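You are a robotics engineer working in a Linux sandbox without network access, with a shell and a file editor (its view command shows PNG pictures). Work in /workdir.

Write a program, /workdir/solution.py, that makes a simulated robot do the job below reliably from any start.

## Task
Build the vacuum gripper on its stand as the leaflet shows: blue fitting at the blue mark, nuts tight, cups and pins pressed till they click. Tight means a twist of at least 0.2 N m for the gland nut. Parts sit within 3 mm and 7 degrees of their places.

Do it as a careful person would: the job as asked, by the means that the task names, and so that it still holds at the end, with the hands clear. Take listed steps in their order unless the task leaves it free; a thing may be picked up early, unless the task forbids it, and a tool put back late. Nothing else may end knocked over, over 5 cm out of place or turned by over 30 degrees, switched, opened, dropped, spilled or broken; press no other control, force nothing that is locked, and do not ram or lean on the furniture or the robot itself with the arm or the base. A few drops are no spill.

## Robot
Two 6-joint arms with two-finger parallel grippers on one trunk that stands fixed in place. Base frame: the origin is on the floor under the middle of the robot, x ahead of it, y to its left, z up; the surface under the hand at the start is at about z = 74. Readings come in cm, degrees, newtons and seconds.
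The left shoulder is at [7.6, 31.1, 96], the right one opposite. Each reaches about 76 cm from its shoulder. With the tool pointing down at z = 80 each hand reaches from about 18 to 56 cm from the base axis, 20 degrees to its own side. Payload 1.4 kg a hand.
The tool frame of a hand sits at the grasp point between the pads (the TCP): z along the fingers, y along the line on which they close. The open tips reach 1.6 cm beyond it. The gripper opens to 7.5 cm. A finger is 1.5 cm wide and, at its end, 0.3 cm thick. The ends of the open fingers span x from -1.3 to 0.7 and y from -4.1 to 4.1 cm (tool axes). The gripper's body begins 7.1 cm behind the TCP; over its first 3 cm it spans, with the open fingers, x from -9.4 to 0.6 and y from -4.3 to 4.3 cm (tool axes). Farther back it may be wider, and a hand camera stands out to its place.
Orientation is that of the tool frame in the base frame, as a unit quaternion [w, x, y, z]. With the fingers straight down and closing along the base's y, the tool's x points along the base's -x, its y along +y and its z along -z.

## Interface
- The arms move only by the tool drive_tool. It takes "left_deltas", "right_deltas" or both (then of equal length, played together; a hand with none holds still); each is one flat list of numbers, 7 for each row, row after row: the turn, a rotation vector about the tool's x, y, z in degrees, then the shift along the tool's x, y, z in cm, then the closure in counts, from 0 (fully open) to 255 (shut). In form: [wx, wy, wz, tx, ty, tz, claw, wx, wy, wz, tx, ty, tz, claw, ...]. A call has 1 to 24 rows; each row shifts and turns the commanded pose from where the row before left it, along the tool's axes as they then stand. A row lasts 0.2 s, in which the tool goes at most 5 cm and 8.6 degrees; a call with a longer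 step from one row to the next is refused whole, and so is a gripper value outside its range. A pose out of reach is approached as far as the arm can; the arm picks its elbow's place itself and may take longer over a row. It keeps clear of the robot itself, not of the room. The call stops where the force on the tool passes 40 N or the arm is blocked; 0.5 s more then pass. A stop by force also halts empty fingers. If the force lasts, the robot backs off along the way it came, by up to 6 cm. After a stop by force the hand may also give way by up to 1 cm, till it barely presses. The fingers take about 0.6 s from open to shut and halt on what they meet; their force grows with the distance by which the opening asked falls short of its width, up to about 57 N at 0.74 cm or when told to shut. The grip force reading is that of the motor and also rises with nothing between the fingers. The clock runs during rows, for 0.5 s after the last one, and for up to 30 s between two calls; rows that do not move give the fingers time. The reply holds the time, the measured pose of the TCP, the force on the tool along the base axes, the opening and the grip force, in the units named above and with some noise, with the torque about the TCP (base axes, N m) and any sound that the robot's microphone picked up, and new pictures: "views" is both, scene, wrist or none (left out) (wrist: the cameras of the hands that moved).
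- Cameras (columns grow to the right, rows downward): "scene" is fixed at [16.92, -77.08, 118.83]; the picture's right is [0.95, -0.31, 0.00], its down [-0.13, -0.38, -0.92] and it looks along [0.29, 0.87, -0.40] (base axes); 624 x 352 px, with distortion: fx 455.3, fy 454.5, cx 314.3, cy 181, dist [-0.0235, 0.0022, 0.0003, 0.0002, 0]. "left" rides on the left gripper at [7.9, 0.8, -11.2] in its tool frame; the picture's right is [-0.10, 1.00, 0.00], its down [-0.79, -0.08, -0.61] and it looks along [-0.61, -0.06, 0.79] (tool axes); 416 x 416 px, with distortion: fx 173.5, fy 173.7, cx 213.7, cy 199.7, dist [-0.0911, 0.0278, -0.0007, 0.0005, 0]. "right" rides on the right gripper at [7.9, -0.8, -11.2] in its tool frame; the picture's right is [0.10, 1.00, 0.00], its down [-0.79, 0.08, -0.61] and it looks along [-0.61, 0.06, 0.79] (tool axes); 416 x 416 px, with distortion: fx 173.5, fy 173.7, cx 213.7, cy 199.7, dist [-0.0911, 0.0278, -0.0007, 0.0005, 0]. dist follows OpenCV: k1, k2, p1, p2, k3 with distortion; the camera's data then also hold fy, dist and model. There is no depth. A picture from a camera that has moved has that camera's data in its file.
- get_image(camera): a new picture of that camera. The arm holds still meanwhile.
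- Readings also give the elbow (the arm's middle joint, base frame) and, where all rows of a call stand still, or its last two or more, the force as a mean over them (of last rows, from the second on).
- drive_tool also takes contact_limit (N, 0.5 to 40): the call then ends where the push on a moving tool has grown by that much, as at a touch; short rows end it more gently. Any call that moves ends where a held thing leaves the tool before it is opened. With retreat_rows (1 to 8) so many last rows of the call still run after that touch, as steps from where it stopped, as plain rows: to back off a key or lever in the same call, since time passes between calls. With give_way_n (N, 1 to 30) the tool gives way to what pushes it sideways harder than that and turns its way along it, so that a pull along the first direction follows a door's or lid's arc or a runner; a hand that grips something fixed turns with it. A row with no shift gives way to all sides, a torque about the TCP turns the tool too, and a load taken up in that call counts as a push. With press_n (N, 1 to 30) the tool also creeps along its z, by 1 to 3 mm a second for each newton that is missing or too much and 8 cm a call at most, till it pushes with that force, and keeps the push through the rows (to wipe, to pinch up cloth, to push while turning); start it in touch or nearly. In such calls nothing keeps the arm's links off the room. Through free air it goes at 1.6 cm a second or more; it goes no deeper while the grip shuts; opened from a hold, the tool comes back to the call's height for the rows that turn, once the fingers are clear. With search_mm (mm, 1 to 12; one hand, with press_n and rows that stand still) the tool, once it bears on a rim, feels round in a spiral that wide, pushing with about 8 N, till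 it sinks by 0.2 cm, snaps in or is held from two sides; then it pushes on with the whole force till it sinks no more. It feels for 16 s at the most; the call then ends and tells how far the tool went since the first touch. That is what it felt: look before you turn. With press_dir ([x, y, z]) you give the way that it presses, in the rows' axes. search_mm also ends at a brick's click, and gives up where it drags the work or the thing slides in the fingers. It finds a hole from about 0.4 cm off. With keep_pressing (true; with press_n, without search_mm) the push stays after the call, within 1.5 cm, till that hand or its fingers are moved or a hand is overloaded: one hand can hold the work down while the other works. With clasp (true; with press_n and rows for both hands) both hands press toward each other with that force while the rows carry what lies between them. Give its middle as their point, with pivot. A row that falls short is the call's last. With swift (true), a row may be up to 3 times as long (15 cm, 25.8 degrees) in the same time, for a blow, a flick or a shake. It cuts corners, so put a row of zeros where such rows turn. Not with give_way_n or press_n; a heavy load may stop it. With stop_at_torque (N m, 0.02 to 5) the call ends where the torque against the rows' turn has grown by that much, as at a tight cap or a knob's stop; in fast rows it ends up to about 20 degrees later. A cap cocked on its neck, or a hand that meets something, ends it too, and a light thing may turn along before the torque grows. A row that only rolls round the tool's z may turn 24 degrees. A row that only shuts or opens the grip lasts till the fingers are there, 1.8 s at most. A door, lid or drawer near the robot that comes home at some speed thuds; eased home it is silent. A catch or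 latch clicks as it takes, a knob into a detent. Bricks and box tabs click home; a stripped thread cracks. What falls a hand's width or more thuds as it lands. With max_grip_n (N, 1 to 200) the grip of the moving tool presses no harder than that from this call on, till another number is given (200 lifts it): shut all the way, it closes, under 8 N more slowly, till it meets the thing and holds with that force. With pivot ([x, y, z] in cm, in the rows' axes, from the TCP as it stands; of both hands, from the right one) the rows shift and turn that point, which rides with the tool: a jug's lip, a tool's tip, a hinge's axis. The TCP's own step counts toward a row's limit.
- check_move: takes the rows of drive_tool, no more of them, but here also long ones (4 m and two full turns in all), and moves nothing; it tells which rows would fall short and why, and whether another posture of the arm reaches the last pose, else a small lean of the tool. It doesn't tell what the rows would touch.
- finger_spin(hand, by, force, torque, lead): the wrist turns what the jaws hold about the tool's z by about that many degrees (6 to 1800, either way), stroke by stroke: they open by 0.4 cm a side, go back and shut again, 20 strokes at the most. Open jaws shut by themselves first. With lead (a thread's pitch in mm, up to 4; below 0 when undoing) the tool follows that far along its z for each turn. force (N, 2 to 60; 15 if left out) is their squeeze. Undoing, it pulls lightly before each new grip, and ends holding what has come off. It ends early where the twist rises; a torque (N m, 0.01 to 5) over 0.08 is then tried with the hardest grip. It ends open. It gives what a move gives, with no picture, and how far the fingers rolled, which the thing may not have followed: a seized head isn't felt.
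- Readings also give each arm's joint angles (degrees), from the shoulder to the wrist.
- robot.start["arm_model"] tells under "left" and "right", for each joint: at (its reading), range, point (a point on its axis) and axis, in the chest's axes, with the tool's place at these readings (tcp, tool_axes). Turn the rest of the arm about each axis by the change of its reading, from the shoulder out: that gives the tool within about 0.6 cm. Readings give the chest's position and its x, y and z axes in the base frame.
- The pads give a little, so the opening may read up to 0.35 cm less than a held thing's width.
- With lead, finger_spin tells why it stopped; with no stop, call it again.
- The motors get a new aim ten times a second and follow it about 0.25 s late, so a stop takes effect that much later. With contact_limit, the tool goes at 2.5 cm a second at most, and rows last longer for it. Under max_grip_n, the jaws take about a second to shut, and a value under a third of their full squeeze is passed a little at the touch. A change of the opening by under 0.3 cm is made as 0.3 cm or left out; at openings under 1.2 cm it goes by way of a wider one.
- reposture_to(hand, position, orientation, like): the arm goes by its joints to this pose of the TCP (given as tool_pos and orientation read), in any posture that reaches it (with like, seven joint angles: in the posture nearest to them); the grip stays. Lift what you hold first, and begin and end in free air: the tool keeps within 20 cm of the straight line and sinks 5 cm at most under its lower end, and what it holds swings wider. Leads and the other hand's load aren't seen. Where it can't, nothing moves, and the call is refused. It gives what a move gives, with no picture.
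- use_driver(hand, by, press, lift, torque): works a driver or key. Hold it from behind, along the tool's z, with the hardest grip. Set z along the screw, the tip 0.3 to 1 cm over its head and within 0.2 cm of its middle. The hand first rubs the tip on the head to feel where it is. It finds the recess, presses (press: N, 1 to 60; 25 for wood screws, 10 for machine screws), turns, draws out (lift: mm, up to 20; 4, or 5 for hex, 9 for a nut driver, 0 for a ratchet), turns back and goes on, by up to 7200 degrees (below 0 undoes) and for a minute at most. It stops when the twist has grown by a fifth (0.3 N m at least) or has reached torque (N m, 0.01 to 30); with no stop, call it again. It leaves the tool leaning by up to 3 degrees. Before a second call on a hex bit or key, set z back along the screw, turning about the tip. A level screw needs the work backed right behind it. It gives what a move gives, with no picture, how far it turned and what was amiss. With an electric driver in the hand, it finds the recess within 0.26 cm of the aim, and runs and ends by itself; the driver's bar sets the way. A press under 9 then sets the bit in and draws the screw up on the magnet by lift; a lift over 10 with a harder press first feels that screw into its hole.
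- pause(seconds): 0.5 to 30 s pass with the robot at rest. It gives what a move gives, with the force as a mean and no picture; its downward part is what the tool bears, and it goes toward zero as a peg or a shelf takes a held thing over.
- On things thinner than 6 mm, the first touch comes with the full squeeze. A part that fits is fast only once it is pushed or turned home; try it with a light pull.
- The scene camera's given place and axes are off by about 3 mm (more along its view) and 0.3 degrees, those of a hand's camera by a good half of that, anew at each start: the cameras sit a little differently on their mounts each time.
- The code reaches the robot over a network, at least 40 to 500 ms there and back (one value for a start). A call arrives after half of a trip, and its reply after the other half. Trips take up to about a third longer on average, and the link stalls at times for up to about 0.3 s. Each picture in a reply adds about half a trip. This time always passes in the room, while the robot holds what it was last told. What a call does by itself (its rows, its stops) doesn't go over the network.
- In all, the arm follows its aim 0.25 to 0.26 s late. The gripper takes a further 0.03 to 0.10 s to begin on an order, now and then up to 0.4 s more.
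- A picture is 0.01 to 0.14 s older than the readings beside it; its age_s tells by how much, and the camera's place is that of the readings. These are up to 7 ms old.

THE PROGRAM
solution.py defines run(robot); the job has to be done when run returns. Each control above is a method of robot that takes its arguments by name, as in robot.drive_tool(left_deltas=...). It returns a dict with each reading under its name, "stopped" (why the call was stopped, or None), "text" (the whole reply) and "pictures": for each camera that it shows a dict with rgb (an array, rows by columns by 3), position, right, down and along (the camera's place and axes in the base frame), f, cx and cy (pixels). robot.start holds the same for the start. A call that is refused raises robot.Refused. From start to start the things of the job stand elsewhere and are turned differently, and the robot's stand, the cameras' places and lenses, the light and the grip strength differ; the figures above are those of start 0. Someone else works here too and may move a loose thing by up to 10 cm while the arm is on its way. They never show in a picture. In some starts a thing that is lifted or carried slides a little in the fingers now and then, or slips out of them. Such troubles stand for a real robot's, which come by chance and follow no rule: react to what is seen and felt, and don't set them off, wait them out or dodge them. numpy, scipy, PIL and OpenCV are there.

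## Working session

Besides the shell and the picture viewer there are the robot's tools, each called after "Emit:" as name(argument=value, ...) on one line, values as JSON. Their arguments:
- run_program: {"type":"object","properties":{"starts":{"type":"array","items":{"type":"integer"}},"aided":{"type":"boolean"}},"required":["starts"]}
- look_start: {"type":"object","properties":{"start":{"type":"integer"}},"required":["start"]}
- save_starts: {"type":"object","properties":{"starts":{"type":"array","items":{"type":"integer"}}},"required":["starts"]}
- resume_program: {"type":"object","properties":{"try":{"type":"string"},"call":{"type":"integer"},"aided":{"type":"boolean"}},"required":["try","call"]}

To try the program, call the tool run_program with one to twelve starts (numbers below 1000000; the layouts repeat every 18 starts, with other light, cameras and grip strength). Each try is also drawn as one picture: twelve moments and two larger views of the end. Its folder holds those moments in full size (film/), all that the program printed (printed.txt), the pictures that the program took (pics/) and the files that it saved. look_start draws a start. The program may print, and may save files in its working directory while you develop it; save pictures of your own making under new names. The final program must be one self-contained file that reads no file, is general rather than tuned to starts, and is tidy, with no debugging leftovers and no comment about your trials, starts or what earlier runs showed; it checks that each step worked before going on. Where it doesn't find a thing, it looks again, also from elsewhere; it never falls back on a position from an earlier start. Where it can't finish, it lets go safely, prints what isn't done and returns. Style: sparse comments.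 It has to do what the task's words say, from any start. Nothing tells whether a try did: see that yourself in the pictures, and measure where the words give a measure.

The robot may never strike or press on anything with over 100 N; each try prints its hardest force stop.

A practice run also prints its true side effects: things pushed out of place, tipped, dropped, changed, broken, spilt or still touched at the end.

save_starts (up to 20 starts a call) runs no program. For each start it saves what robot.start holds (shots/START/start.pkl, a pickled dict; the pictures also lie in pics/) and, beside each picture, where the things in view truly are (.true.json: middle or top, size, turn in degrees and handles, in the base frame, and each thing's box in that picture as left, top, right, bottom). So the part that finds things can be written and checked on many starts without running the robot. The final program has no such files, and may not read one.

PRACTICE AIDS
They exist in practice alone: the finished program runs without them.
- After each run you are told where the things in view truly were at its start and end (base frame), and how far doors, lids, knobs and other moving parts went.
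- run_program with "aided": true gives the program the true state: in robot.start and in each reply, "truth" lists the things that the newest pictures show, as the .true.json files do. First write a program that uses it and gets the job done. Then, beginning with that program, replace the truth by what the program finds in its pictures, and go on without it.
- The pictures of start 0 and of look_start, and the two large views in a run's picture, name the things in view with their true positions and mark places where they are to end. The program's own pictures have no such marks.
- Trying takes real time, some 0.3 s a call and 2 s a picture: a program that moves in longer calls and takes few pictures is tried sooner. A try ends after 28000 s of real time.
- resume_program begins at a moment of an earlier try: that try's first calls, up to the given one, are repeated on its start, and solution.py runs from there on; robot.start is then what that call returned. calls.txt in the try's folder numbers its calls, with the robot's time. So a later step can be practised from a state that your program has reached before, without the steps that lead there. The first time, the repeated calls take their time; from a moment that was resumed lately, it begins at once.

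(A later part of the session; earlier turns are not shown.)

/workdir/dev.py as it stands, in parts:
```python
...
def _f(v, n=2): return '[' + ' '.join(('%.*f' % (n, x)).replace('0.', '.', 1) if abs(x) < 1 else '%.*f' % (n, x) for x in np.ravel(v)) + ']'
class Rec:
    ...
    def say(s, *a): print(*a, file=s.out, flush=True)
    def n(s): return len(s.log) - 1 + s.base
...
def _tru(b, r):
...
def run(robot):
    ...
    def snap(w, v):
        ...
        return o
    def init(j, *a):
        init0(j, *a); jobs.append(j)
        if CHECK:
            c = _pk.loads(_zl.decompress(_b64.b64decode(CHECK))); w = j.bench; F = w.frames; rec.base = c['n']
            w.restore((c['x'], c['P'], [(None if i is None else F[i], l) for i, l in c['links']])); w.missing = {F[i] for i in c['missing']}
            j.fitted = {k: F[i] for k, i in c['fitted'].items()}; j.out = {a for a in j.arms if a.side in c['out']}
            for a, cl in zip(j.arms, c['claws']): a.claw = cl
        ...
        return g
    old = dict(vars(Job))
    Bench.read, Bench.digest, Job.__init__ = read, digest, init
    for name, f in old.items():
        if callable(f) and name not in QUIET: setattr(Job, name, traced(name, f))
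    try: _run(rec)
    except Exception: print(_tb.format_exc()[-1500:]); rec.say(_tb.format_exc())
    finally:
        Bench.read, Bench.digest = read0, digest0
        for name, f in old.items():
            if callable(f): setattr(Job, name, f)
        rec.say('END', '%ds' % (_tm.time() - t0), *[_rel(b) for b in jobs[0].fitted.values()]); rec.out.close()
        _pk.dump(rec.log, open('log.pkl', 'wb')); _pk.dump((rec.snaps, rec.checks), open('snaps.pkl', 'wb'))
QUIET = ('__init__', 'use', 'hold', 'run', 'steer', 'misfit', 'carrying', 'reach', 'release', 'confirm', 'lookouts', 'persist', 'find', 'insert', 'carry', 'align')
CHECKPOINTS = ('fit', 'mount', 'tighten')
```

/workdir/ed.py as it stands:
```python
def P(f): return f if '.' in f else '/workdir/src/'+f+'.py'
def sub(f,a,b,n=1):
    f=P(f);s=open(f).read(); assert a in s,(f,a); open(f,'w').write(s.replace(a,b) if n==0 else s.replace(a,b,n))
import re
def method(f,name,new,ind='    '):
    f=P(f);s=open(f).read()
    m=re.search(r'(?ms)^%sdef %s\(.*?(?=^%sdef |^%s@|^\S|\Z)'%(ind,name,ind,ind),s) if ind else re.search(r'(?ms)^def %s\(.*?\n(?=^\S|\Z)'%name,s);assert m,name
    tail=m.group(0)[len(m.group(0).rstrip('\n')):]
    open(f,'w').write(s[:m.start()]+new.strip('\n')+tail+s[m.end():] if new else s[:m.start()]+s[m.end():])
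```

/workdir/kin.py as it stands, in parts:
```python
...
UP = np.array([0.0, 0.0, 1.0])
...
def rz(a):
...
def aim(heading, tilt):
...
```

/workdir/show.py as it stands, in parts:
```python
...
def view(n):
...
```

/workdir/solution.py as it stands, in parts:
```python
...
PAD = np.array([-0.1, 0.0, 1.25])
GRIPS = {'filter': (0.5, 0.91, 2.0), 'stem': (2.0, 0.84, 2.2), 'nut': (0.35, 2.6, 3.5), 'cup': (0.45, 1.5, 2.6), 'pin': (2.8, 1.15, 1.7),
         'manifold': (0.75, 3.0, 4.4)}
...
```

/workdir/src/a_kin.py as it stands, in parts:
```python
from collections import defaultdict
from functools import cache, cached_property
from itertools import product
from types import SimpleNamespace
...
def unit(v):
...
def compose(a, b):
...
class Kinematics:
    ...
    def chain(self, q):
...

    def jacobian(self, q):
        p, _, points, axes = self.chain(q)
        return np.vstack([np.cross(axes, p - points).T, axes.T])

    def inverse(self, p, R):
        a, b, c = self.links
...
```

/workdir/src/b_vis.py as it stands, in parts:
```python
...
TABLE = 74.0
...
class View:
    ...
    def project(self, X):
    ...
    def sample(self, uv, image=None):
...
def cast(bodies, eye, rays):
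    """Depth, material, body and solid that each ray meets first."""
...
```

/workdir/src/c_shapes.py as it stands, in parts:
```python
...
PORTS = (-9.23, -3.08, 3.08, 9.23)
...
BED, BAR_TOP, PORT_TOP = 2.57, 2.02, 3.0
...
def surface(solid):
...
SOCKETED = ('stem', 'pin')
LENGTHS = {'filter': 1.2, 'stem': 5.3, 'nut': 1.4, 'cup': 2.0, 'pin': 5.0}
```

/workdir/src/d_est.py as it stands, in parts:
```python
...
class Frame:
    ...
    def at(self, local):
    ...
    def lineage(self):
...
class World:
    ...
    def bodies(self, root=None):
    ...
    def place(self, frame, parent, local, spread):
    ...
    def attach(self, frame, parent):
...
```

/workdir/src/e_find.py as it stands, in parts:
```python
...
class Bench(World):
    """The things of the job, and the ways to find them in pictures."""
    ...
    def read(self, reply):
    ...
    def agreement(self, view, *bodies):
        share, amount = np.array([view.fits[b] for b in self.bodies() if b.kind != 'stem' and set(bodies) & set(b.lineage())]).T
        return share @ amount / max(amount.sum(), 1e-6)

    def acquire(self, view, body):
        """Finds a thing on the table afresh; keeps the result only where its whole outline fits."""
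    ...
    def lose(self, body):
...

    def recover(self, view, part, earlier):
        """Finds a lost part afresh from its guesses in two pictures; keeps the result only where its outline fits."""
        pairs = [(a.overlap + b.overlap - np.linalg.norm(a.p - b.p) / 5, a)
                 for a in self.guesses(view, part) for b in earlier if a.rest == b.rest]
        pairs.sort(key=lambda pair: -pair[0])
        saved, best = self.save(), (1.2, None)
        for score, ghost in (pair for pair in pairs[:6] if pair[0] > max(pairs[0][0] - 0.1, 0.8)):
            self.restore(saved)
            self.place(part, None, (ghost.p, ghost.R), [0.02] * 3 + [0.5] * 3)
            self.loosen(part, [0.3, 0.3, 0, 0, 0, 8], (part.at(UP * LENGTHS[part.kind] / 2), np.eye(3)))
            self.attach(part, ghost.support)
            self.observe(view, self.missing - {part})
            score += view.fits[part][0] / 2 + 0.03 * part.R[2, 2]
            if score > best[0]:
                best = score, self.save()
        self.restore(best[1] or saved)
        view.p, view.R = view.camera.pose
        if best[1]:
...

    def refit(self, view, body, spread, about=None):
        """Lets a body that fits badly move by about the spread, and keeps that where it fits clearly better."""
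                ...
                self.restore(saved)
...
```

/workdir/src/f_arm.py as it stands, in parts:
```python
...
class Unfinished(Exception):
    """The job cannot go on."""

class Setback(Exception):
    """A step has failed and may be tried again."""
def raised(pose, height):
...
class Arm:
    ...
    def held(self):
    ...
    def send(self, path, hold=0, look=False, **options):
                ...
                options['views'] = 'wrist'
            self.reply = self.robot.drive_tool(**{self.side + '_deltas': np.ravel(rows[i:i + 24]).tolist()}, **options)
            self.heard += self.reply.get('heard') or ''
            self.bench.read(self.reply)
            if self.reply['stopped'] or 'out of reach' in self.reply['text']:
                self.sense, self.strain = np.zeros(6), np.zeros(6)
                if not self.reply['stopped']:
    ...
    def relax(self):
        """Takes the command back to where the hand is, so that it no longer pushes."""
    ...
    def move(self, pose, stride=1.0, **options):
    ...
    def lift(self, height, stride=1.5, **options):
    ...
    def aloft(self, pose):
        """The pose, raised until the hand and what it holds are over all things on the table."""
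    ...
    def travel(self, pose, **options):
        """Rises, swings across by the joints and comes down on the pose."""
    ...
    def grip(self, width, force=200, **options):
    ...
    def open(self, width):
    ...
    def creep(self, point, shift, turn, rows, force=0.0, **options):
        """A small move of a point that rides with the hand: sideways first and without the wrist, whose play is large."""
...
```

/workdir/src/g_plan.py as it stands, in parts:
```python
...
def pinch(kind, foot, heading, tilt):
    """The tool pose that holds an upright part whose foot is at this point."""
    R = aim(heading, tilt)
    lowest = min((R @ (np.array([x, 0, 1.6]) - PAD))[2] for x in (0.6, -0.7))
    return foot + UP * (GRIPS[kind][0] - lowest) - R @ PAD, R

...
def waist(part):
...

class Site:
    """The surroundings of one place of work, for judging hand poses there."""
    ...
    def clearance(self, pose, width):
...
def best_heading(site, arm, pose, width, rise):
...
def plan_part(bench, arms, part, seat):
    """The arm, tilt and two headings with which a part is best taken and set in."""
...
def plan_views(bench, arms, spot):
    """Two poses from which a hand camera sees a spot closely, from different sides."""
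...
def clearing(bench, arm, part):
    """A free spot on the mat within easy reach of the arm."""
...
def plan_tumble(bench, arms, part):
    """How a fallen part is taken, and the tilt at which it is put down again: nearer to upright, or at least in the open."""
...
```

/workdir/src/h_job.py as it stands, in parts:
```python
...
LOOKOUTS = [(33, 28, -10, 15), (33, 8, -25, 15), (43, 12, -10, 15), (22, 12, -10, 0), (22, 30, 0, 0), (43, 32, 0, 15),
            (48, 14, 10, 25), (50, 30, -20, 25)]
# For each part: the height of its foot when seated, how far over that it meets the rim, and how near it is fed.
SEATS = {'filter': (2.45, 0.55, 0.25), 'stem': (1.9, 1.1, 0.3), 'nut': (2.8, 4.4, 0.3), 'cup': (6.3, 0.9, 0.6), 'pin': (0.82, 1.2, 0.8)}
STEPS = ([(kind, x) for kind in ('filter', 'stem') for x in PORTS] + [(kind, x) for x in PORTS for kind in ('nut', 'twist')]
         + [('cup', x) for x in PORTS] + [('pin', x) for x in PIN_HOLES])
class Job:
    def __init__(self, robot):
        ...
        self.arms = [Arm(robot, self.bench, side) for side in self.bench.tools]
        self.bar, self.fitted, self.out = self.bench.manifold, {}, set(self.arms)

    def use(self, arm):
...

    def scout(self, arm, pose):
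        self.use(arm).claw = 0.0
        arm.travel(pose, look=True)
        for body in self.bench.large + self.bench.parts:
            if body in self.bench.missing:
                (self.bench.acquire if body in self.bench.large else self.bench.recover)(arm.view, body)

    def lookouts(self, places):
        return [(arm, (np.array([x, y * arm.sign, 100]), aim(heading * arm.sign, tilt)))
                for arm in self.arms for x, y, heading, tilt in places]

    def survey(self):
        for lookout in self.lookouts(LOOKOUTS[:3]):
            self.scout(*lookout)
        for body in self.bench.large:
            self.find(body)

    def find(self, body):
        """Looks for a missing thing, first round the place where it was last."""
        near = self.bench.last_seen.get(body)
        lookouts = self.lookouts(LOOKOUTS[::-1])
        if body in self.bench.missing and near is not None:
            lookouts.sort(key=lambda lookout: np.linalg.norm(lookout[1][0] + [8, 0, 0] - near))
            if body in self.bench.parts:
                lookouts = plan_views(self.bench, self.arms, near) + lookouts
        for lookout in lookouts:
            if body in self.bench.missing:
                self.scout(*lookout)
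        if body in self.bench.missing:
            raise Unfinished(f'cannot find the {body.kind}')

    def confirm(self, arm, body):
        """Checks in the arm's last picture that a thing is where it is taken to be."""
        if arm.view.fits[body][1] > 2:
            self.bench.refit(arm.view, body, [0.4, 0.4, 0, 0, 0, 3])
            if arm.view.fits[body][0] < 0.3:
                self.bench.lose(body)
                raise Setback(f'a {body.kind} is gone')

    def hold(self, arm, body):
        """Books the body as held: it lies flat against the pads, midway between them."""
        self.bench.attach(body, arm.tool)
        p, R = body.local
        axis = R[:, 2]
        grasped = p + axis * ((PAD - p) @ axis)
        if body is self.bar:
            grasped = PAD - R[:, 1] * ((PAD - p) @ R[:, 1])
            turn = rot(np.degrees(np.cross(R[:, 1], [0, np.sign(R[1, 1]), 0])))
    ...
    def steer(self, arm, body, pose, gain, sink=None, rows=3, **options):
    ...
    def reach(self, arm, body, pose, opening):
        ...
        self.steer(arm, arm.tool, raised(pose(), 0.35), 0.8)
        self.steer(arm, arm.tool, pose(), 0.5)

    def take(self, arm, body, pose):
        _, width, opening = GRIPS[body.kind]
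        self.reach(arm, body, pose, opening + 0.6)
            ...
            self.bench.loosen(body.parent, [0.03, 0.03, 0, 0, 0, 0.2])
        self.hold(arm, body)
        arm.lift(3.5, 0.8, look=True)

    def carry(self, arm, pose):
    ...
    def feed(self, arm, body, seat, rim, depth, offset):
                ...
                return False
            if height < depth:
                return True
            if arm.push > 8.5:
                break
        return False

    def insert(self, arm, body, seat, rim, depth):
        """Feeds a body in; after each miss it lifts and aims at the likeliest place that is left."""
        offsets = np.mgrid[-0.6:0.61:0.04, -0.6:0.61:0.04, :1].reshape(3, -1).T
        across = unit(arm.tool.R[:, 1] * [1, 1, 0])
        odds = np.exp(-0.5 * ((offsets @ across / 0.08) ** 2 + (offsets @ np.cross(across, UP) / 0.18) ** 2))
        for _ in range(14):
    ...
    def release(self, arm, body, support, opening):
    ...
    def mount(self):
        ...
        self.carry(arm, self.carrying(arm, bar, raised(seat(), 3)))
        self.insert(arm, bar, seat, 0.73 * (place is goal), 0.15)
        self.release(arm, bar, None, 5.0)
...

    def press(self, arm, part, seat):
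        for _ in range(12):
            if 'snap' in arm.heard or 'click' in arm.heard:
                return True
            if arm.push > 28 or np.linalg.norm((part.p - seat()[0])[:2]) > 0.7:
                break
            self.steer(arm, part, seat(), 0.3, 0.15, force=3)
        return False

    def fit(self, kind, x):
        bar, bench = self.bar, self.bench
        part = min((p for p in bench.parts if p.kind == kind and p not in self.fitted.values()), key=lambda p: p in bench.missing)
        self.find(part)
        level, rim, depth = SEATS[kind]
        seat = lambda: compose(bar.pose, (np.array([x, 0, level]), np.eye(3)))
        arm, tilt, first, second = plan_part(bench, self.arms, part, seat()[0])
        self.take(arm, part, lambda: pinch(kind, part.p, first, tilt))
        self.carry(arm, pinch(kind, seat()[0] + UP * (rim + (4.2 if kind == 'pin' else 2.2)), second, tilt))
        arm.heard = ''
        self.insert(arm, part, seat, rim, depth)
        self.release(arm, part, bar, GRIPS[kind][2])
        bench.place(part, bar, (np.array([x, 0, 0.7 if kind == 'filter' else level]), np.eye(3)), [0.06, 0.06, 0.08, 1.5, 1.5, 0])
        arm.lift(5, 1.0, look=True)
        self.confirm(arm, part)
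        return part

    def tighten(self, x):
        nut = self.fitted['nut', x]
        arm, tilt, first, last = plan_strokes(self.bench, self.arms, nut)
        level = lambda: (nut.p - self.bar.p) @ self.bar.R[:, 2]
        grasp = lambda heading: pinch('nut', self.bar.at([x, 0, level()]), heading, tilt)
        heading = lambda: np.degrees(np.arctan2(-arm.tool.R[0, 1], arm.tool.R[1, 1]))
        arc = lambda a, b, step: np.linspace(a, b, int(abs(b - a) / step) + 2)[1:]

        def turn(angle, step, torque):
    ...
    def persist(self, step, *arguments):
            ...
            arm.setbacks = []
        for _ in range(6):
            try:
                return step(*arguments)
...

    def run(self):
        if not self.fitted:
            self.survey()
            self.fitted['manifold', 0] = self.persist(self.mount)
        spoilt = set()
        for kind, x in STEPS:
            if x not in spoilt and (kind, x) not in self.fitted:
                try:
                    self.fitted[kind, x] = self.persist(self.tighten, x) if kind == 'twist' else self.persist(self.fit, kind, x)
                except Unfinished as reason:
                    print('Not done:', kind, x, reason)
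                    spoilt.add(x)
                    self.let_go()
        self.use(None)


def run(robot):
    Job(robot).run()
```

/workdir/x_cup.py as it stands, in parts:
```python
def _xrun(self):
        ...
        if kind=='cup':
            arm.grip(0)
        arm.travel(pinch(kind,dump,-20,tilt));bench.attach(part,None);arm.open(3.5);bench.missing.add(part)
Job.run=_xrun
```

View /workdir/v/a.png

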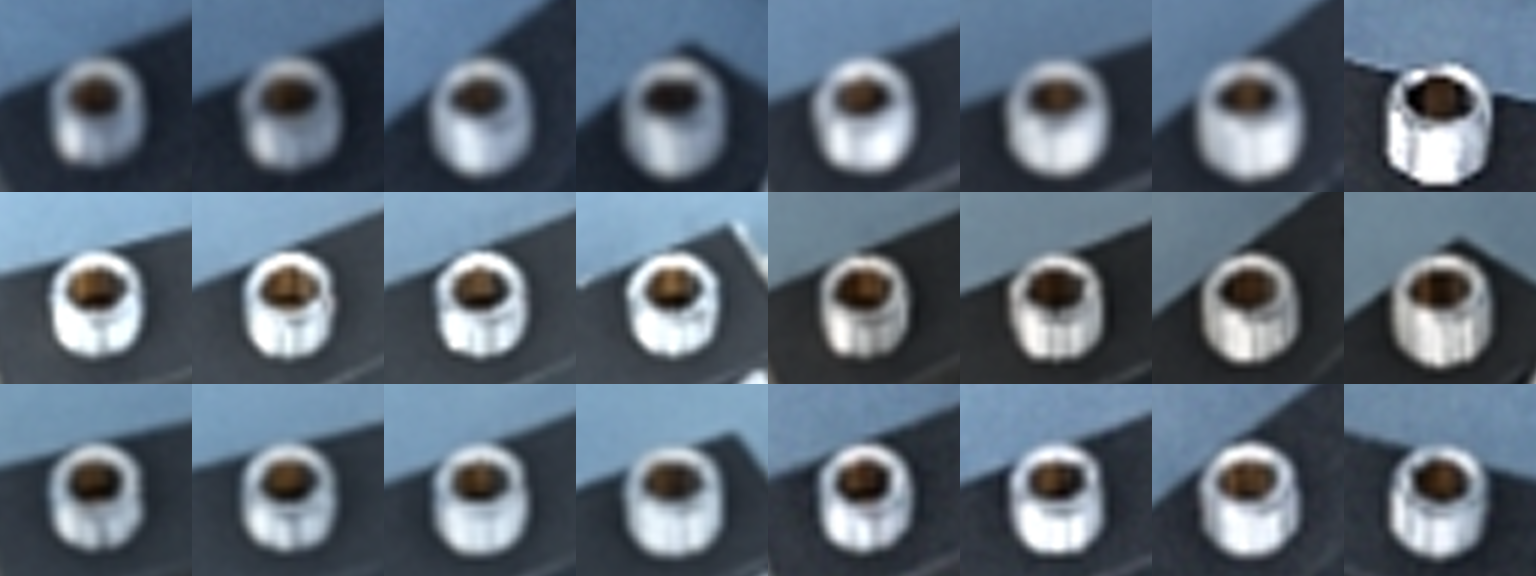

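```bash
cd /workdir && export OMP_NUM_THREADS=1; cat > t_filt.py <<'E'
import sys,re,glob
import numpy as np
import importlib
for d in sorted(glob.glob('runs/016_*')):
    sys.argv=['x',d[5:]]
    import show; importlib.reload(show)
    from show import *
    T=open('runs/'+sys.argv[1]+'/o.txt').read()
    F=re.findall(r'>> fit (\w+) (\S+) @(\d+)',T);full=[];empty=[]
    for a,b in zip(F,F[1:]):
        if a[0]=='filter' and a[:2]!=b[:2]:
            v=view(int(b[2]))
            for x in PORTS:
                if abs(x-float(a[1]))>7 or x<float(a[1])-1: continue
                g=np.mgrid[-.3:.31:.1,-.3:.31:.1,:1].reshape(3,-1).T
                c=v.sample(v.project(w.manifold.at(g+[x,0,3]))[None])[0]+10
                ref=v.sample(v.project(w.manifold.at(g+[x-1.8*np.sign(x),0,2]))[None])[0]+10
                s=np.log(c[:,0]/c[:,2]).mean()-np.median(np.log(ref[:,0]/ref[:,2]))
                ang=np.degrees(np.arccos(unit(v.p-w.manifold.at([x,0,3]))[2]))
                (full if x<float(a[1])+1 else empty).append('%.2f(%d)'%(s,ang))
    print(sys.argv[1][-2:],*full,'|',*empty)
E
python t_filt.py
```

```text
39 0.53(35) 0.56(37) 0.43(42) 0.34(45) | 0.07(43) 0.13(45) 0.11(52)
40 0.89(27) 0.89(27) 0.99(28) 0.67(35) | -0.02(35) -0.04(35) 0.05(36)
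41 0.57(34) 0.65(35) 0.58(34) 0.59(39) | 0.08(40) 0.08(43) 0.07(43)
42 0.49(40) 0.52(44) 0.52(47) 0.58(49) | 0.09(47) 0.07(51) 0.10(56)
44 0.59(40) 0.55(44) 0.44(48) 0.54(44) | 0.02(48) 0.01(51) -0.02(57)
45 0.67(35) 0.71(35) 0.54(35) 0.65(35) | 0.00(41) -0.00(43) -0.01(43)
47 0.72(34) 0.77(38) 0.45(43) 0.46(47) | 0.02(42) -0.05(46) 0.01(52)
48 0.78(36) 0.58(40) 0.61(43) 0.65(47) | 0.13(43) 0.15(48) 0.11(52)
49 0.23(61) 0.22(54) 0.86(23) 0.39(50) | 0.02(55) 0.03(51) 0.05(20)
51 0.61(33) 0.64(35) 0.57(39) 0.49(43) | -0.02(40) 0.01(41) -0.02(47)
52 0.85(35) 0.45(39) 0.66(39) 0.56(43) | 0.02(42) 0.06(45) 0.05(45)
53 0.63(35) 0.57(40) 0.68(42) 0.71(42) | 0.06(43) 0.02(47) 0.03(51)
```

```bash
cd /workdir && export OMP_NUM_THREADS=1; cat > e1.py <<'E'
from ed import *
sub('a_kin',"from collections import defaultdict\n","from collections import defaultdict\nfrom contextlib import suppress\n")
sub('a_kin','''    def jacobian(self, q):
        p, _, points, axes = self.chain(q)
        return np.vstack([np.cross(axes, p - points).T, axes.T])

''','')
sub('f_arm','class Setback(Exception):','class Setback(Unfinished):')
sub('f_arm','''            self.reply = self.robot.drive_tool(**{self.side + '_deltas': np.ravel(rows[i:i + 24]).tolist()}, **options)
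''','''            try:
                self.reply = self.robot.drive_tool(**{self.side + '_deltas': np.ravel(rows[i:i + 24]).tolist()}, **options)
            except self.robot.Refused as refusal:
                raise Setback(refusal)
''')
sub('e_find','''    def refit(self''','''    def filled(self, view, x):
        """Tells whether bronze shows in a port's mouth."""
        patch = np.mgrid[-0.3:0.31:0.1, -0.3:0.31:0.1, :1].reshape(3, -1).T
        spots = [x, 0, PORT_TOP], [x - 1.8 * np.sign(x), 0, BAR_TOP]
        colours = view.sample(np.array([view.project(self.manifold.at(patch + spot)) for spot in spots])).clip(0) + 10
        mouth, beside = np.log(colours[..., 0] / colours[..., 2])
        return mouth.mean() > np.median(beside) + 0.21

    def refit(self''')
sub('h_job',"SEATS = {'filter': (2.45, 0.55, 0.25), 'stem': (1.9, 1.1, 0.3), 'nut': (2.8, 4.4, 0.3),","SEATS = {'filter': (2.43, 0.57, 0.25), 'stem': (1.9, 1.1, 0.3), 'nut': (2.8, 4.4, 0.2),")
method('h_job','scout','''
    def scout(self, arm, pose):
        self.use(arm).claw = 0.0
        arm.travel(pose, look=True)
        for body in self.bench.large:
            if body in self.bench.missing:
                self.bench.acquire(arm.view, body)
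        return arm.view
''')
method('h_job','survey','''
    def survey(self):
        for lookout in self.lookouts(LOOKOUTS[:3]):
            self.scout(*lookout)
        for body in self.bench.large:
            self.find(body)

    def examine(self, part, spot):
        """Looks closely, from two sides, at what may be a lost part."""
        guesses = []
        for lookout in plan_views(self.bench, self.arms, spot):
            view = self.scout(*lookout)
            if guesses:
                return self.bench.recover(view, part, guesses)
            guesses = self.bench.guesses(view, part)
''')
method('h_job','find','''
    def find(self, body):
        """Looks for a missing thing, first round the place where it was last."""
        bench, examined = self.bench, []
        if body not in bench.missing:
            return
        near = bench.last_seen.get(body, np.array([45, 0, TABLE]))
        lookouts = sorted(self.lookouts(LOOKOUTS), key=lambda lookout: np.linalg.norm(lookout[1][0] + [8, 0, 0] - near))
        for lookout in (plan_views(bench, self.arms, near) if body in bench.parts else []) + lookouts:
            view = self.scout(*lookout)
            guesses = bench.guesses(view, body) if body in bench.parts else []
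            for ghost in sorted(guesses, key=lambda ghost: np.linalg.norm(ghost.p - near) / 30 - ghost.overlap):
                if body in bench.missing and all(np.linalg.norm(ghost.p - spot) > 4 for spot in examined):
                    examined.append(ghost.p)
                    self.examine(body, ghost.p)
            if body not in bench.missing:
                return
        raise Unfinished(f'a {body.kind} is nowhere to be seen')

    def choose(self, kind):
        """The handiest loose part of a kind."""
        parts = [part for part in self.bench.parts if part.kind == kind and part not in self.fitted.values()]
        for body in dict.fromkeys(body for part in parts for body in part.lineage()):
            with suppress(Unfinished):
                self.find(body)
        parts = [part for part in parts if not self.bench.missing & set(part.lineage())]
        if not parts:
            raise Unfinished(f'a {kind} is nowhere to be seen')
        return min(parts, key=lambda part: (part.R[2, 2] < 0.9, part in self.bench.last_seen))
''')
method('h_job','confirm','''
    def confirm(self, arm, body):
        """Checks in the arm's last picture that a loose thing and its tray are where they are taken to be."""
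        for thing in body.lineage()[::-1]:
            loose = thing not in (self.bench.stand, *self.fitted.values())
            if loose and arm.view.fits[thing][1] > (2 if thing is body else 40):
                self.bench.refit(arm.view, thing, [0.4, 0.4, 0, 0, 0, 3])
                if max(arm.view.fits[thing][0], self.bench.agreement(arm.view, thing)) < 0.3:
                    self.bench.lose(thing)
                    raise Setback(f'a {thing.kind} is gone')
''')
sub('e_find','''        share, amount = np.array([view.fits[b] for b in self.bodies() if b.kind != 'stem' and set(bodies) & set(b.lineage())]).T
''','''        fits = [view.fits[b] for b in self.bodies() if b.kind != 'stem' and set(bodies) & set(b.lineage())]
        share, amount = np.reshape(fits, (-1, 2)).T
''')
sub('h_job','''        self.steer(arm, arm.tool, pose(), 0.5)
''','''        self.steer(arm, arm.tool, pose(), 0.5)
        if np.linalg.norm(pose()[0] - arm.tool.p) > 0.15:
            self.steer(arm, arm.tool, pose(), 0.5)
''')
sub('h_job','''        arm.grip(0)
        if not 0.62''','''        arm.grip(0, SQUEEZES.get(body.kind, 200))
        if not 0.62''')
sub('h_job','''STEPS = (''','''SQUEEZES = {'cup': 15}  # squeezed harder, a cup clings to its peg
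STEPS = (''')
sub('h_job','''            if height < depth:
                return True
            if arm.push > 8.5:
                break
        return False''','''            if height < depth or arm.push > 8.5:
                return height < depth + 0.13
        return False''')
sub('h_job','''        across = unit(arm.tool.R[:, 1] * [1, 1, 0])
        odds = np.exp(-0.5 * ((offsets @ across / 0.08) ** 2 + (offsets @ np.cross(across, UP) / 0.18) ** 2))''','''        across = unit(arm.tool.R[:, 1] * [1, 1, 0])
        odds = np.exp(-0.5 * ((offsets @ across / 0.08) ** 2 + ((offsets @ np.cross(across, UP) - 0.04) / 0.18) ** 2))''')
sub('h_job','''self.insert(arm, bar, seat, 0.73 * (place is goal), 0.15)''','''self.insert(arm, bar, seat, 0.73 * (place is goal), 0.15 + abs(last_lean) / 40)''')
method('h_job','press','''
    def press(self, arm, part, seat):
        """Pushes a held part home; tells whether it clicked."""
        clicked = lambda: 'snap' in arm.heard or 'click' in arm.heard
        arm.grip(0)
        for _ in range(12):
            if clicked() or arm.push > 28 or np.linalg.norm((part.p - seat()[0])[:2]) > 0.7:
                break
            self.steer(arm, part, seat(), 0.3, 0.15, force=3)
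        if not clicked():
            arm.grip(0, SQUEEZES.get(part.kind, 200))
        return clicked()
''')
method('h_job','fit','''
    def fit(self, kind, x):
        bar, bench, part = self.bar, self.bench, self.choose(kind)
        if part.R[2, 2] < 0.9:
            arm, heading, first, second = plan_tumble(bench, self.arms, part)
            self.take(arm, part, lambda: nip(waist(part), heading, first))
            self.put_aside(arm, second)
            raise Setback(f'a {kind} has fallen over')
        level, rim, depth = SEATS[kind]
        seat = lambda: compose(bar.pose, (np.array([x, 0, level]), np.eye(3)))
        arm, tilt, first, second = plan_part(bench, self.arms, part, seat()[0])
        self.take(arm, part, lambda: pinch(kind, part.p, first, tilt))
        self.carry(arm, pinch(kind, seat()[0] + UP * (rim + (4.2 if kind == 'pin' else 2.2)), second, tilt))
        arm.heard = ''
        self.insert(arm, part, seat, rim, depth)
        self.release(arm, part, bar, GRIPS[kind][2])
        bench.place(part, bar, (np.array([x, 0, 0.7 if kind == 'filter' else level]), np.eye(3)), [0.06, 0.06, 0.08, 1.5, 1.5, 0])
        arm.lift(5, 1.0, look=True)
        self.confirm(arm, part)
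        if kind == 'filter' and not bench.filled(arm.view, x):
            if not any(bench.filled(self.scout(*lookout), x) for lookout in plan_views(bench, self.arms, seat()[0])):
                bench.lose(part)
                raise Setback('a filter is not in its port')
        return part
''')
method('h_job','let_go','''
    def lower(self, arm):
        """Lowers what the hand holds until it rests, and lets go of it."""
        body, arm.tool.bound = arm.held, True
        for _ in range(40):
            if arm.push < 8.5 and lowest(body) > TABLE:
                arm.creep(body.p, -UP * min(lowest(body) - TABLE + 0.1, 0.5), np.zeros(3), 3)
        self.release(arm, body, None, GRIPS[body.kind][2])
        self.bench.lose(body)
        arm.lift(4)

    def put_aside(self, arm, tilt=None):
        """Sets down what the hand holds: the manifold where it was, an upright long part in its hole, any other on the mat."""
        bench, body = self.bench, arm.held
        if body is self.bar:
            arm.travel(raised(self.origin, 1.5), look=True)
            return self.lower(arm)
        tilt = np.degrees(np.arctan2(arm.tool.R[2, 0], -arm.tool.R[2, 2])) if tilt is None else tilt
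        socketed = body.kind in SOCKETED and (aim(0, tilt) @ arm.tool.R.T @ body.R)[2, 2] > 0.95
        home = lambda: compose(bench.rack.pose, bench.homes[body])
        spot = home()[0] if socketed else clearing(bench, arm, body)
        local = (waist(body) - arm.tool.p) @ arm.tool.R
        pose = lambda heading: (spot + UP * (0.58 * LENGTHS[body.kind] + 0.3) - aim(heading, tilt) @ local, aim(heading, tilt))
        self.carry(arm, raised(pose(best_heading(Site(bench, spot, [body]), arm, pose, GRIPS[body.kind][2], 4)[1]), 3))
        if not socketed:
            return self.lower(arm)
        self.insert(arm, body, home, 1.15, 0.3)
        self.release(arm, body, bench.rack, GRIPS[body.kind][2])
        bench.place(body, bench.rack, bench.homes[body], [0.05, 0.05, 0.02, 1.5, 1.5, 0])
        arm.lift(5, 1.0)

    def let_go(self):
        """Frees the hand at work and raises it."""
        for arm in self.out:
            for way in (self.put_aside, self.put_aside, self.lower):
                with suppress(Unfinished):
                    if arm.held:
                        arm.relax()
                        way(arm)
            with suppress(Unfinished):
                if arm.claw == 255 and not arm.held:
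                    arm.relax()
                    arm.open(arm.tool.width + 1.2)
                arm.move(arm.aloft(arm.tool.pose))
''')
sub('h_job','''        self.hold(arm, body)
        arm.lift(3.5''','''        self.hold(arm, body)
        self.origin = arm.tool.pose
        arm.lift(3.5''')
sub('h_job','''self.bar, self.fitted, self.out = self.bench.manifold, {}, set(self.arms)''','''self.bar, self.fitted, self.out, self.origin = self.bench.manifold, {}, set(self.arms), None''')
sub('h_job','for _ in range(6):\n            try','for _ in range(10):\n            try')
method('h_job','run','''
    def run(self):
        spoilt = set()
        try:
            if not self.fitted:
                self.persist(self.survey)
                self.fitted['manifold', 0] = self.persist(self.mount)
            for kind, x in STEPS:
                try:
                    if x not in spoilt and (kind, x) not in self.fitted:
                        self.fitted[kind, x] = self.persist(self.tighten, x) if kind == 'twist' else self.persist(self.fit, kind, x)
                except Unfinished as reason:
                    print(f'Gave up at {x:+.0f} cm along the manifold: {reason}.')
                    spoilt.add(x)
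                    self.let_go()
        except Unfinished as reason:
            print(f'The manifold is not on the stand: {reason}.')
        self.let_go()
        with suppress(Unfinished):
            self.persist(self.use, None)
        left = [f'{kind} at {x:+.0f} cm' for kind, x in STEPS if (kind, x) not in self.fitted]
        print('Not done: ' + ', '.join(left) + '.' if left else 'The vacuum gripper is built.')
''')
sub('g_plan','''    lowest = min((R @ (np.array([x, 0, 1.6]) - PAD))[2] for x in (0.6, -0.7))
    return foot + UP * (GRIPS[kind][0] - lowest) - R @ PAD, R''','''    corner = min((R @ (np.array([x, 0, 1.6]) - PAD))[2] for x in (0.6, -0.7))
    return foot + UP * (GRIPS[kind][0] - corner) - R @ PAD, R''')
sub('g_plan','''class Site:''','''def lowest(body):
    return min(body.at(surface(solid))[:, 2].min() for solid in body.solids) if body.kind in LENGTHS else body.p[2]


class Site:''')
E
python e1.py && grep -n "jacobian(" src/*.py | head; sed -i "s/'insert', 'carry', 'align')/'insert', 'carry', 'align', 'choose')/" dev.py; python build.py
```

```text
src/d_est.py:31:    def full_jacobian(self):
src/d_est.py:145:        return np.linalg.solve(adjoint(*frame.pose), frame.full_jacobian() - (other.full_jacobian() if other else 0))
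1717 lines
```

```bash
cd /workdir && cat > x_drop.py <<'E'
STEPS=[s for s in STEPS if s[1] in (9.23,6.155) and s[0]!='twist']
_carry=Job.carry; _dropped=set()
def carry(self, arm, pose):
    k=arm.held.kind
    if k!='manifold' and k not in _dropped:
        _dropped.add(k)
        p=(arm.tool.p*2+pose[0])/3-[3,0,0];p[2]=82
        arm.travel(arm.aloft((p,aim(0,30))))
        b=arm.held; self.bench.attach(b,None); arm.open(4); self.bench.attach(b,arm.tool); arm.grip(0)
    _carry(self,arm,pose)
Job.carry=carry
E
X="$(cat x_drop.py)" python build.py
```

```text
1727 lines
```

Emit:
run_program(starts=[0], aided=true)

```text
start 0: the program ran to its end; ended at 516 s after 229 calls; force stops 0; side effects: none; picture: runs/020_start0/film.png
truly, at the start (base frame, cm): gripper manifold middle [31.5, 8.1, 75.5], turned 91.0 degrees; bronze filter middle [46.4, 35.9, 76.4], turned -102.0 degrees; cup stem middle [55.2, 34.0, 77.3], turned -102.0 degrees; bronze filter middle [45.5, 32.0, 76.4], turned -102.0 degrees; cup stem middle [54.3, 30.1, 77.3], turned -102.0 degrees; bronze filter middle [44.7, 28.1, 76.4], turned -102.0 degrees; cup stem middle [53.5, 26.2, 77.3], turned -102.0 degrees; bronze filter middle [43.8, 24.2, 76.4], turned -102.0 degrees; cup stem middle [52.6, 22.3, 77.3], turned -102.0 degrees; gland nut middle [44.3, -16.4, 75.5], turned -104.0 degrees; suction cup middle [49.9, -17.8, 75.8], turned -104.0 degrees; gland nut middle [43.1, -21.0, 75.5], turned -104.0 degrees; suction cup middle [48.7, -22.5, 75.8], turned -104.0 degrees; gland nut middle [41.9, -25.7, 75.5], turned -104.0 degrees; suction cup middle [47.6, -27.1, 75.8], turned -104.0 degrees; gland nut middle [40.8, -30.3, 75.5], turned -104.0 degrees
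truly, at the end (base frame, cm): gripper manifold middle [45.9, 2.5, 78.1], turned -90.0 degrees; cup stem middle [53.3, 17.2, 74.6], turned -167.0 degrees; cup stem middle [46.7, -6.7, 81.1], turned -144.0 degrees; gland nut middle [49.2, -13.5, 74.7], turned -147.0 degrees; suction cup middle [46.2, -13.7, 75.1], turned 94.0 degrees; gland nut middle [46.7, -6.7, 80.1], turned -94.0 degrees; suction cup middle [46.8, -6.7, 84.0], turned -92.0 degrees; gland nut middle [41.9, -25.7, 75.5], turned -104.0 degrees; suction cup middle [47.6, -27.1, 75.8], turned -104.0 degrees; gland nut middle [40.8, -30.4, 75.5], turned -104.0 degrees; suction cup middle [46.4, -31.8, 75.8], turned -104.0 degrees; centring pin middle [34.7, 21.0, 74.6], turned -94.0 degrees; centring pin middle [46.8, -3.6, 79.9], turned -123.0 degrees; red plug middle [29.0, 54.2, 74.6], turned 177.0 degrees; white plug middle [25.3, 55.4, 74.6], turned 177.0 degrees; green plug middle [32.7, 56.6, 74.6], turned 177.0 degrees
The vacuum gripper is built.
```

```bash
cd /workdir; grep '^!!\|^>> \(fit\|exam\|put_a\|lower\|scout\|take\)' runs/020_start0/o.txt | sed 's/>> scout \(.\).*@\([0-9]*\).*/\1\2/' | tr '\n' ' ' | sed 's/>> fit/\n fit/g' | cut -c1-900; grep -o '![a-z]*\[.*' runs/020_start0/o.txt | sort | uniq -c
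```

```text
l0 l2 l3 r4 r6 r7 >> take left manifold . @8 39s 
 fit filter 9.23 @27 107s >> take left filter . @27 108s !! fit Setback a filter slipped out of the fingers @37 
 fit filter 9.23 @40 134s l40 >> examine filter . @41 138s l41 l42 >> take left filter . @43 147s 
 fit stem 9.23 @59 184s >> take left stem . @59 184s !! fit Setback a stem slipped out of the fingers @68 
 fit stem 9.23 @71 209s l71 >> examine stem . @72 214s l72 l73 >> take left stem . @74 223s 
 fit nut 9.23 @92 269s >> take right nut . @92 270s !! fit Setback a nut slipped out of the fingers @104 
 fit nut 9.23 @107 305s r107 >> examine nut . @108 309s r108 r109 r110 r111 r112 r113 r114 r115 r116 r117 l118 r120 l122 l124 l125 l126 l127 l128 l129 >> take right nut . @130 398s 
 fit cup 9.23 @153 465s >> take right cup . @153 466s !! fit Setback a cup slipped out of the fingers @162 
 fit cup 9.23 @165 495s r165 >> examine cup . @166 499s r166 r167 >> take right cup . @168 511s 
 fit pin 6.155 @189 564s >> take left pin . @189 564s !! fit Setback a pin slipped out of the fingers @200 
 fit pin 6.155 @203 591s l203 >> examine pin . @204 596s l204 l205 >> take left pin . @206 608s 
      3 !cup[46.2 -13.8 75.1]y86 t115
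      3 !filter[51.2 18.9 74.5]y12 t90
      4 !nut[49.2 -13.5 74.7]y-147 t0
      2 !pin[34.7 21.0 74.6]y-94 t90
      3 !stem[53.3 17.2 74.6]y-167 t96
```

```bash
cd /workdir && export OMP_NUM_THREADS=1; python show.py 020_start0 full 0 1.3 -107 -108 -109 167 73 42
```

```text
(no output)
```

View /workdir/v/a.png

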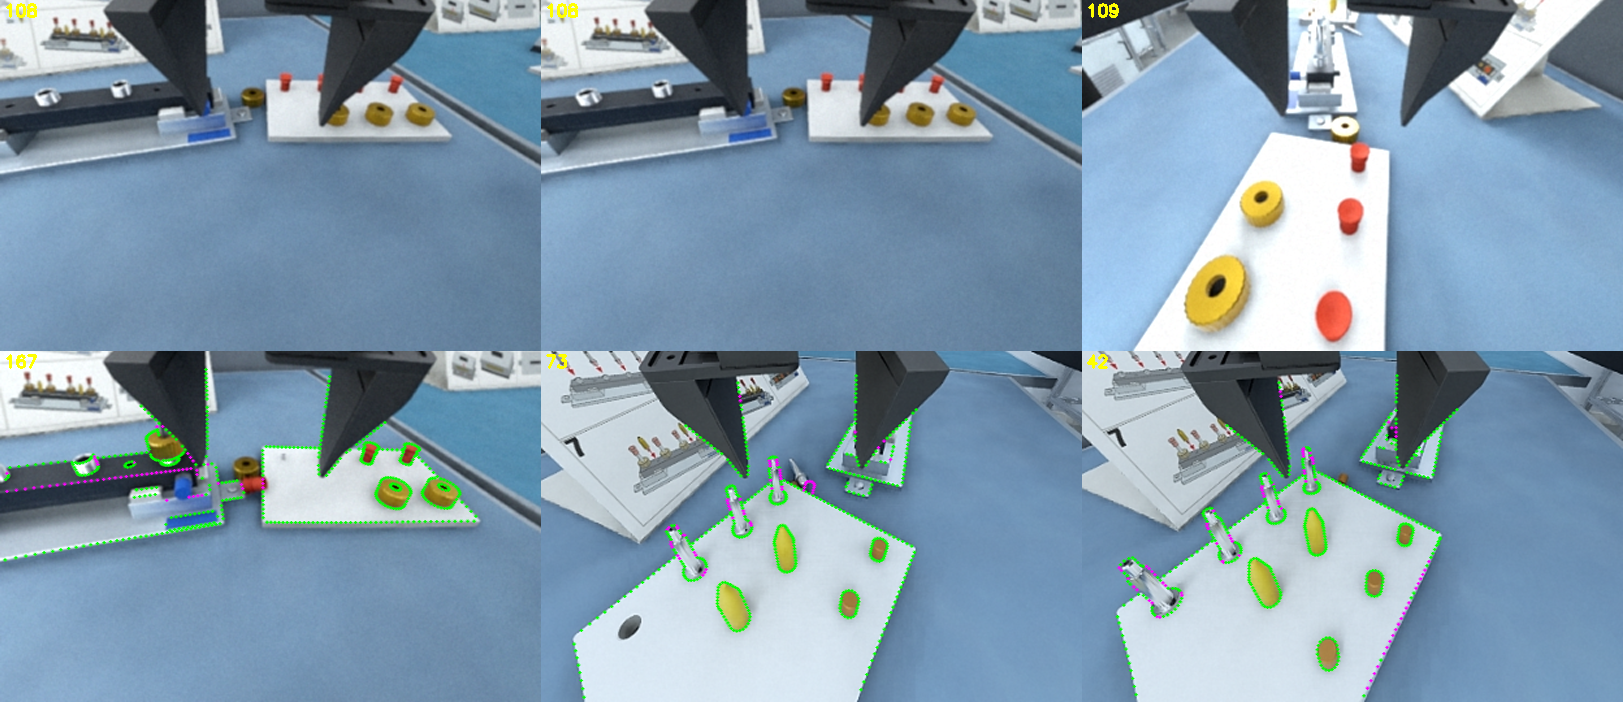

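```bash
cd /workdir && export OMP_NUM_THREADS=1; cat > e1.py <<'E'
from ed import *
method('g_plan','plan_views','''
def plan_views(bench, arms, spot, count):
    """Poses from which a hand camera sees a spot closely and steeply, each from another side."""
    site, options, chosen = Site(bench, spot), [], []
    for arm, heading, tilt, height, ahead in product(arms, range(-120, 121, 30), (-12, 5, 22), (9, 15), (-1, 5)):
        pose = np.r_[spot[:2], TABLE + height] + rz(heading)[:, 0] * ahead, aim(heading, tilt)
        eye = pose[0] + pose[1] @ [7.9, 0, -11.2]
        rays = spot + np.array([[0.8, 0, 0.6], [-0.8, 0, 0.6], [0, 0.8, 0.6], [0, -0.8, 0.6], [0, 0, 0.6]]) - eye
        hidden = cast(bench.large + bench.parts, eye, unit(rays))[0] < np.linalg.norm(rays, axis=1) - 1
        cost = site.cost(arm, pose, 7.5, 0) + 2 * hidden.sum() + height / 3 + np.linalg.norm(rays[4, :2]) / 3
        if site.clearance(pose, 7.5) > 1.5 and cost < np.inf:
            options.append((cost, unit(rays[4]), arm, pose))
    for _ in range(min(count, len(options))):
        costs = [o[0] + sum(8 * np.exp(-np.square((o[1] - c[1]) / 0.3).sum()) + 4 * (o[2] is not c[2]) for c in chosen) for o in options]
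        chosen.append(options.pop(np.argmin(costs)))
    return [option[2:] for option in chosen]
''',ind='')
method('h_job','examine','''
    def examine(self, part, spot):
        """Looks closely, from several sides, at what may be a lost part."""
        guesses = []
        for i, lookout in enumerate(plan_views(self.bench, self.arms, spot, 4)):
            if part in self.bench.missing and (guesses or i < 2):
                view = self.scout(*lookout)
                fresh = [ghost for ghost in self.bench.guesses(view, part) if np.linalg.norm(ghost.p - spot) < 8]
                self.bench.recover(view, part, fresh, guesses)
                guesses += fresh
''')
sub('h_job','''plan_views(bench, self.arms, near) if''','''plan_views(bench, self.arms, np.r_[near[:2], TABLE + 1.5], 2) if''')
sub('h_job','''plan_views(bench, self.arms, seat()[0]))''','''plan_views(bench, self.arms, seat()[0], 2))''')
sub('e_find','''    def recover(self, view, part, earlier):''','''    def recover(self, view, part, guesses, earlier):''')
sub('e_find','''        pairs = [(a.overlap + b.overlap - np.linalg.norm(a.p - b.p) / 5, a)
                 for a in self.guesses(view, part) for b in earlier if a.rest == b.rest]''','''        pairs = [(a.overlap + b.overlap - np.linalg.norm(a.p - b.p) / 5, a) for a in guesses for b in earlier if a.rest == b.rest]''')
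sub('dev.py','''    def init(j, *a):''','''    def recover(w, v, part, *a):
        recover0(w, v, part, *a); snap(w, v)
        if part not in w.missing: rec.say('!! found', part.kind, _f(part.at(UP * LENGTHS[part.kind] / 2), 1), _f(part.R[:, 2]), '@%d' % rec.n(), _tru(part, rec.log[-1][2]))
    recover0, Bench.recover = Bench.recover, recover
    def init(j, *a):''')
sub('dev.py','''        Bench.read, Bench.digest = read0, digest0''','''        Bench.read, Bench.digest, Bench.recover = read0, digest0, recover0''')
E
python e1.py; cat >> x_drop.py <<'E'
_choose=Job.choose
def choose(self,kind):
    p=_choose(self,kind)
    return ([q for q in self.bench.last_seen if q.kind==kind and q not in self.bench.missing and q not in self.fitted.values()]+[p])[0]
Job.choose=choose
E
X="$(cat x_drop.py)" python build.py 020_start0 27
```

```text
1738 lines
```

Emit:
resume_program(try="020_start0", call=27, aided=true)

```text
start 0: the program ran to its end; ended at 3433 s after 2183 calls; force stops 0; side effects: none; picture: runs/021_start0/film.png
truly, at the start (base frame, cm): gripper manifold middle [31.5, 8.1, 75.5], turned 91.0 degrees; bronze filter middle [46.4, 35.9, 76.4], turned -102.0 degrees; cup stem middle [55.2, 34.0, 77.3], turned -102.0 degrees; bronze filter middle [45.5, 32.0, 76.4], turned -102.0 degrees; cup stem middle [54.3, 30.1, 77.3], turned -102.0 degrees; bronze filter middle [44.7, 28.1, 76.4], turned -102.0 degrees; cup stem middle [53.5, 26.2, 77.3], turned -102.0 degrees; bronze filter middle [43.8, 24.2, 76.4], turned -102.0 degrees; cup stem middle [52.6, 22.3, 77.3], turned -102.0 degrees; gland nut middle [44.3, -16.4, 75.5], turned -104.0 degrees; suction cup middle [49.9, -17.8, 75.8], turned -104.0 degrees; gland nut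 middle [43.1, -21.0, 75.5], turned -104.0 degrees; suction cup middle [48.7, -22.5, 75.8], turned -104.0 degrees; gland nut middle [41.9, -25.7, 75.5], turned -104.0 degrees; suction cup middle [47.6, -27.1, 75.8], turned -104.0 degrees; gland nut middle [40.8, -30.3, 75.5], turned -104.0 degrees
truly, at the end (base frame, cm): gripper manifold middle [46.0, 2.5, 78.1], turned -90.0 degrees; bronze filter middle [36.0, 13.5, 74.5], turned 31.0 degrees; bronze filter middle [43.3, 23.7, 76.4], turned -87.0 degrees; bronze filter middle [44.0, 19.8, 76.4], turned -85.0 degrees; cup stem middle [52.5, 20.1, 77.3], turned -84.0 degrees; gland nut middle [44.3, -16.4, 75.5], turned -104.0 degrees; suction cup middle [49.9, -17.8, 75.8], turned -104.0 degrees; gland nut middle [43.1, -21.0, 75.5], turned -104.0 degrees; suction cup middle [48.7, -22.5, 75.8], turned -104.0 degrees; gland nut middle [41.9, -25.7, 75.5], turned -104.0 degrees; suction cup middle [47.6, -27.1, 75.8], turned -104.0 degrees; gland nut middle [40.8, -30.3, 75.5], turned -104.0 degrees; suction cup middle [46.4, -31.8, 75.8], turned -104.0 degrees; centring pin middle [34.2, 12.2, 74.6], turned -147.0 degrees; centring pin middle [47.7, 23.9, 77.1], turned -87.0 degrees; red plug middle [29.0, 54.2, 74.6], turned 177.0 degrees
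Gave up at +9 cm along the manifold: a place is out of reach.
Gave up at +6 cm along the manifold: a pin does not go in.
Not done: filter at +9 cm, stem at +9 cm, nut at +9 cm, cup at +9 cm, pin at +6 cm.
```

```bash
cd /workdir; cat > ev.sh <<'E'
#!/bin/bash
grep '^!!\|^>> \(fit\|exam\|put_a\|lower\|scout\|take\|tighten\|mount\)' runs/$1/o.txt | sed 's/>> scout \(.\).*@\([0-9]*\).*/\1\2/; s/ [0-9]*s$//; s/>> \(examine\|take\|put_aside\|lower\) \(.\).*@/\1-\2@/; s/ Setback//' | tr '\n' ' ' | sed 's/>> \(fit\|tighten\|mount\)/\n\1/g' | grep "${2:-.}" | cut -c1-${3:-500}
E
chmod +x ev.sh; ./ev.sh 021_start0 | head -24; grep -o '![a-z]*\[.*' runs/021_start0/o.txt | uniq -c
```

```text
fit filter 9.23 @27 take-l@27 !! fit a filter slipped out of the fingers @37 
fit filter 9.23 @40 l40 examine-f@41 l41 l42 !! found filter [49.6 16.6 74.5] [.22 -.97 .00] @43 ~[-.1 .3 .0]y18 t90 take-l@43 put_aside-l@50 lower-l@52 !! fit a filter has fallen over @62 
fit filter 9.23 @63 l63 examine-f@64 l64 l65 !! found filter [32.5 14.2 74.5] [.99 -.15 .00] @66 ~[-.0 .2 .0]y-99 t90 take-l@66 put_aside-l@73 !! put_aside Unfinished a place is out of reach @73 put_aside-l@74 lower-l@75 
fit pin 6.155 @86 take-l@86 !! fit a pin slipped out of the fingers @95 
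fit pin 6.155 @98 l98 examine-p@99 l99 l100 !! found pin [44.3 19.2 74.6] [-.99 .14 .00] @101  take-l@101 put_aside-l@108 !! put_aside a pin does not go in @385 put_aside-l@386 lower-l@388 
fit pin 6.155 @403 l403 examine-p@404 l404 l405 !! found pin [33.2 12.9 74.6] [-.49 .87 .00] @406  take-l@406 put_aside-l@414 !! put_aside a pin does not go in @702 put_aside-l@703 lower-l@705 
fit pin 6.155 @721 l721 examine-p@722 l722 l723 !! found pin [32.6 13.7 74.6] [-.47 .88 .00] @724  take-l@724 put_aside-l@732 !! put_aside a pin does not go in @1039 put_aside-l@1040 lower-l@1042 
fit pin 6.155 @1058 l1058 examine-p@1059 l1059 l1060 !! found pin [32.7 13.4 74.6] [-.50 .87 .00] @1061  take-l@1061 put_aside-l@1068 !! put_aside a pin does not go in @1267 put_aside-l@1268 lower-l@1270 
fit pin 6.155 @1284 l1284 examine-p@1285 l1285 l1286 !! found pin [32.5 13.6 74.6] [-.50 .87 .00] @1287  take-l@1287 put_aside-l@1294 !! put_aside a pin does not go in @1434 put_aside-l@1435 lower-l@1437 
fit pin 6.155 @1453 l1453 examine-p@1454 l1454 l1455 !! found pin [32.9 13.3 74.6] [-.51 .86 .00] @1456  take-l@1456 put_aside-l@1463 !! put_aside a pin does not go in @1594 put_aside-l@1595 lower-l@1597 
fit pin 6.155 @1613 l1613 examine-p@1614 l1614 l1615 !! found pin [32.8 13.4 74.6] [-.51 .86 .00] @1616  take-l@1616 put_aside-l@1623 !! put_aside a pin does not go in @1848 put_aside-l@1849 lower-l@1851 
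fit pin 6.155 @1867 l1867 examine-p@1868 l1868 l1869 !! found pin [33.0 13.2 74.6] [-.48 .87 .00] @1870  take-l@1870 put_aside-l@1877 !! put_aside a pin does not go in @2018 put_aside-l@2019 lower-l@2021 
fit pin 6.155 @2037 l2037 examine-p@2038 l2038 l2039 !! found pin [32.9 13.6 74.6] [-.51 .86 .00] @2040  take-l@2040 put_aside-l@2047 !! put_aside a pin does not go in @2188 put_aside-l@2189 lower-l@2191 
      3 !filter[49.9 16.7 74.5]y18 t90
      1 !filter[32.7 14.2 74.5]y-99 t90
```

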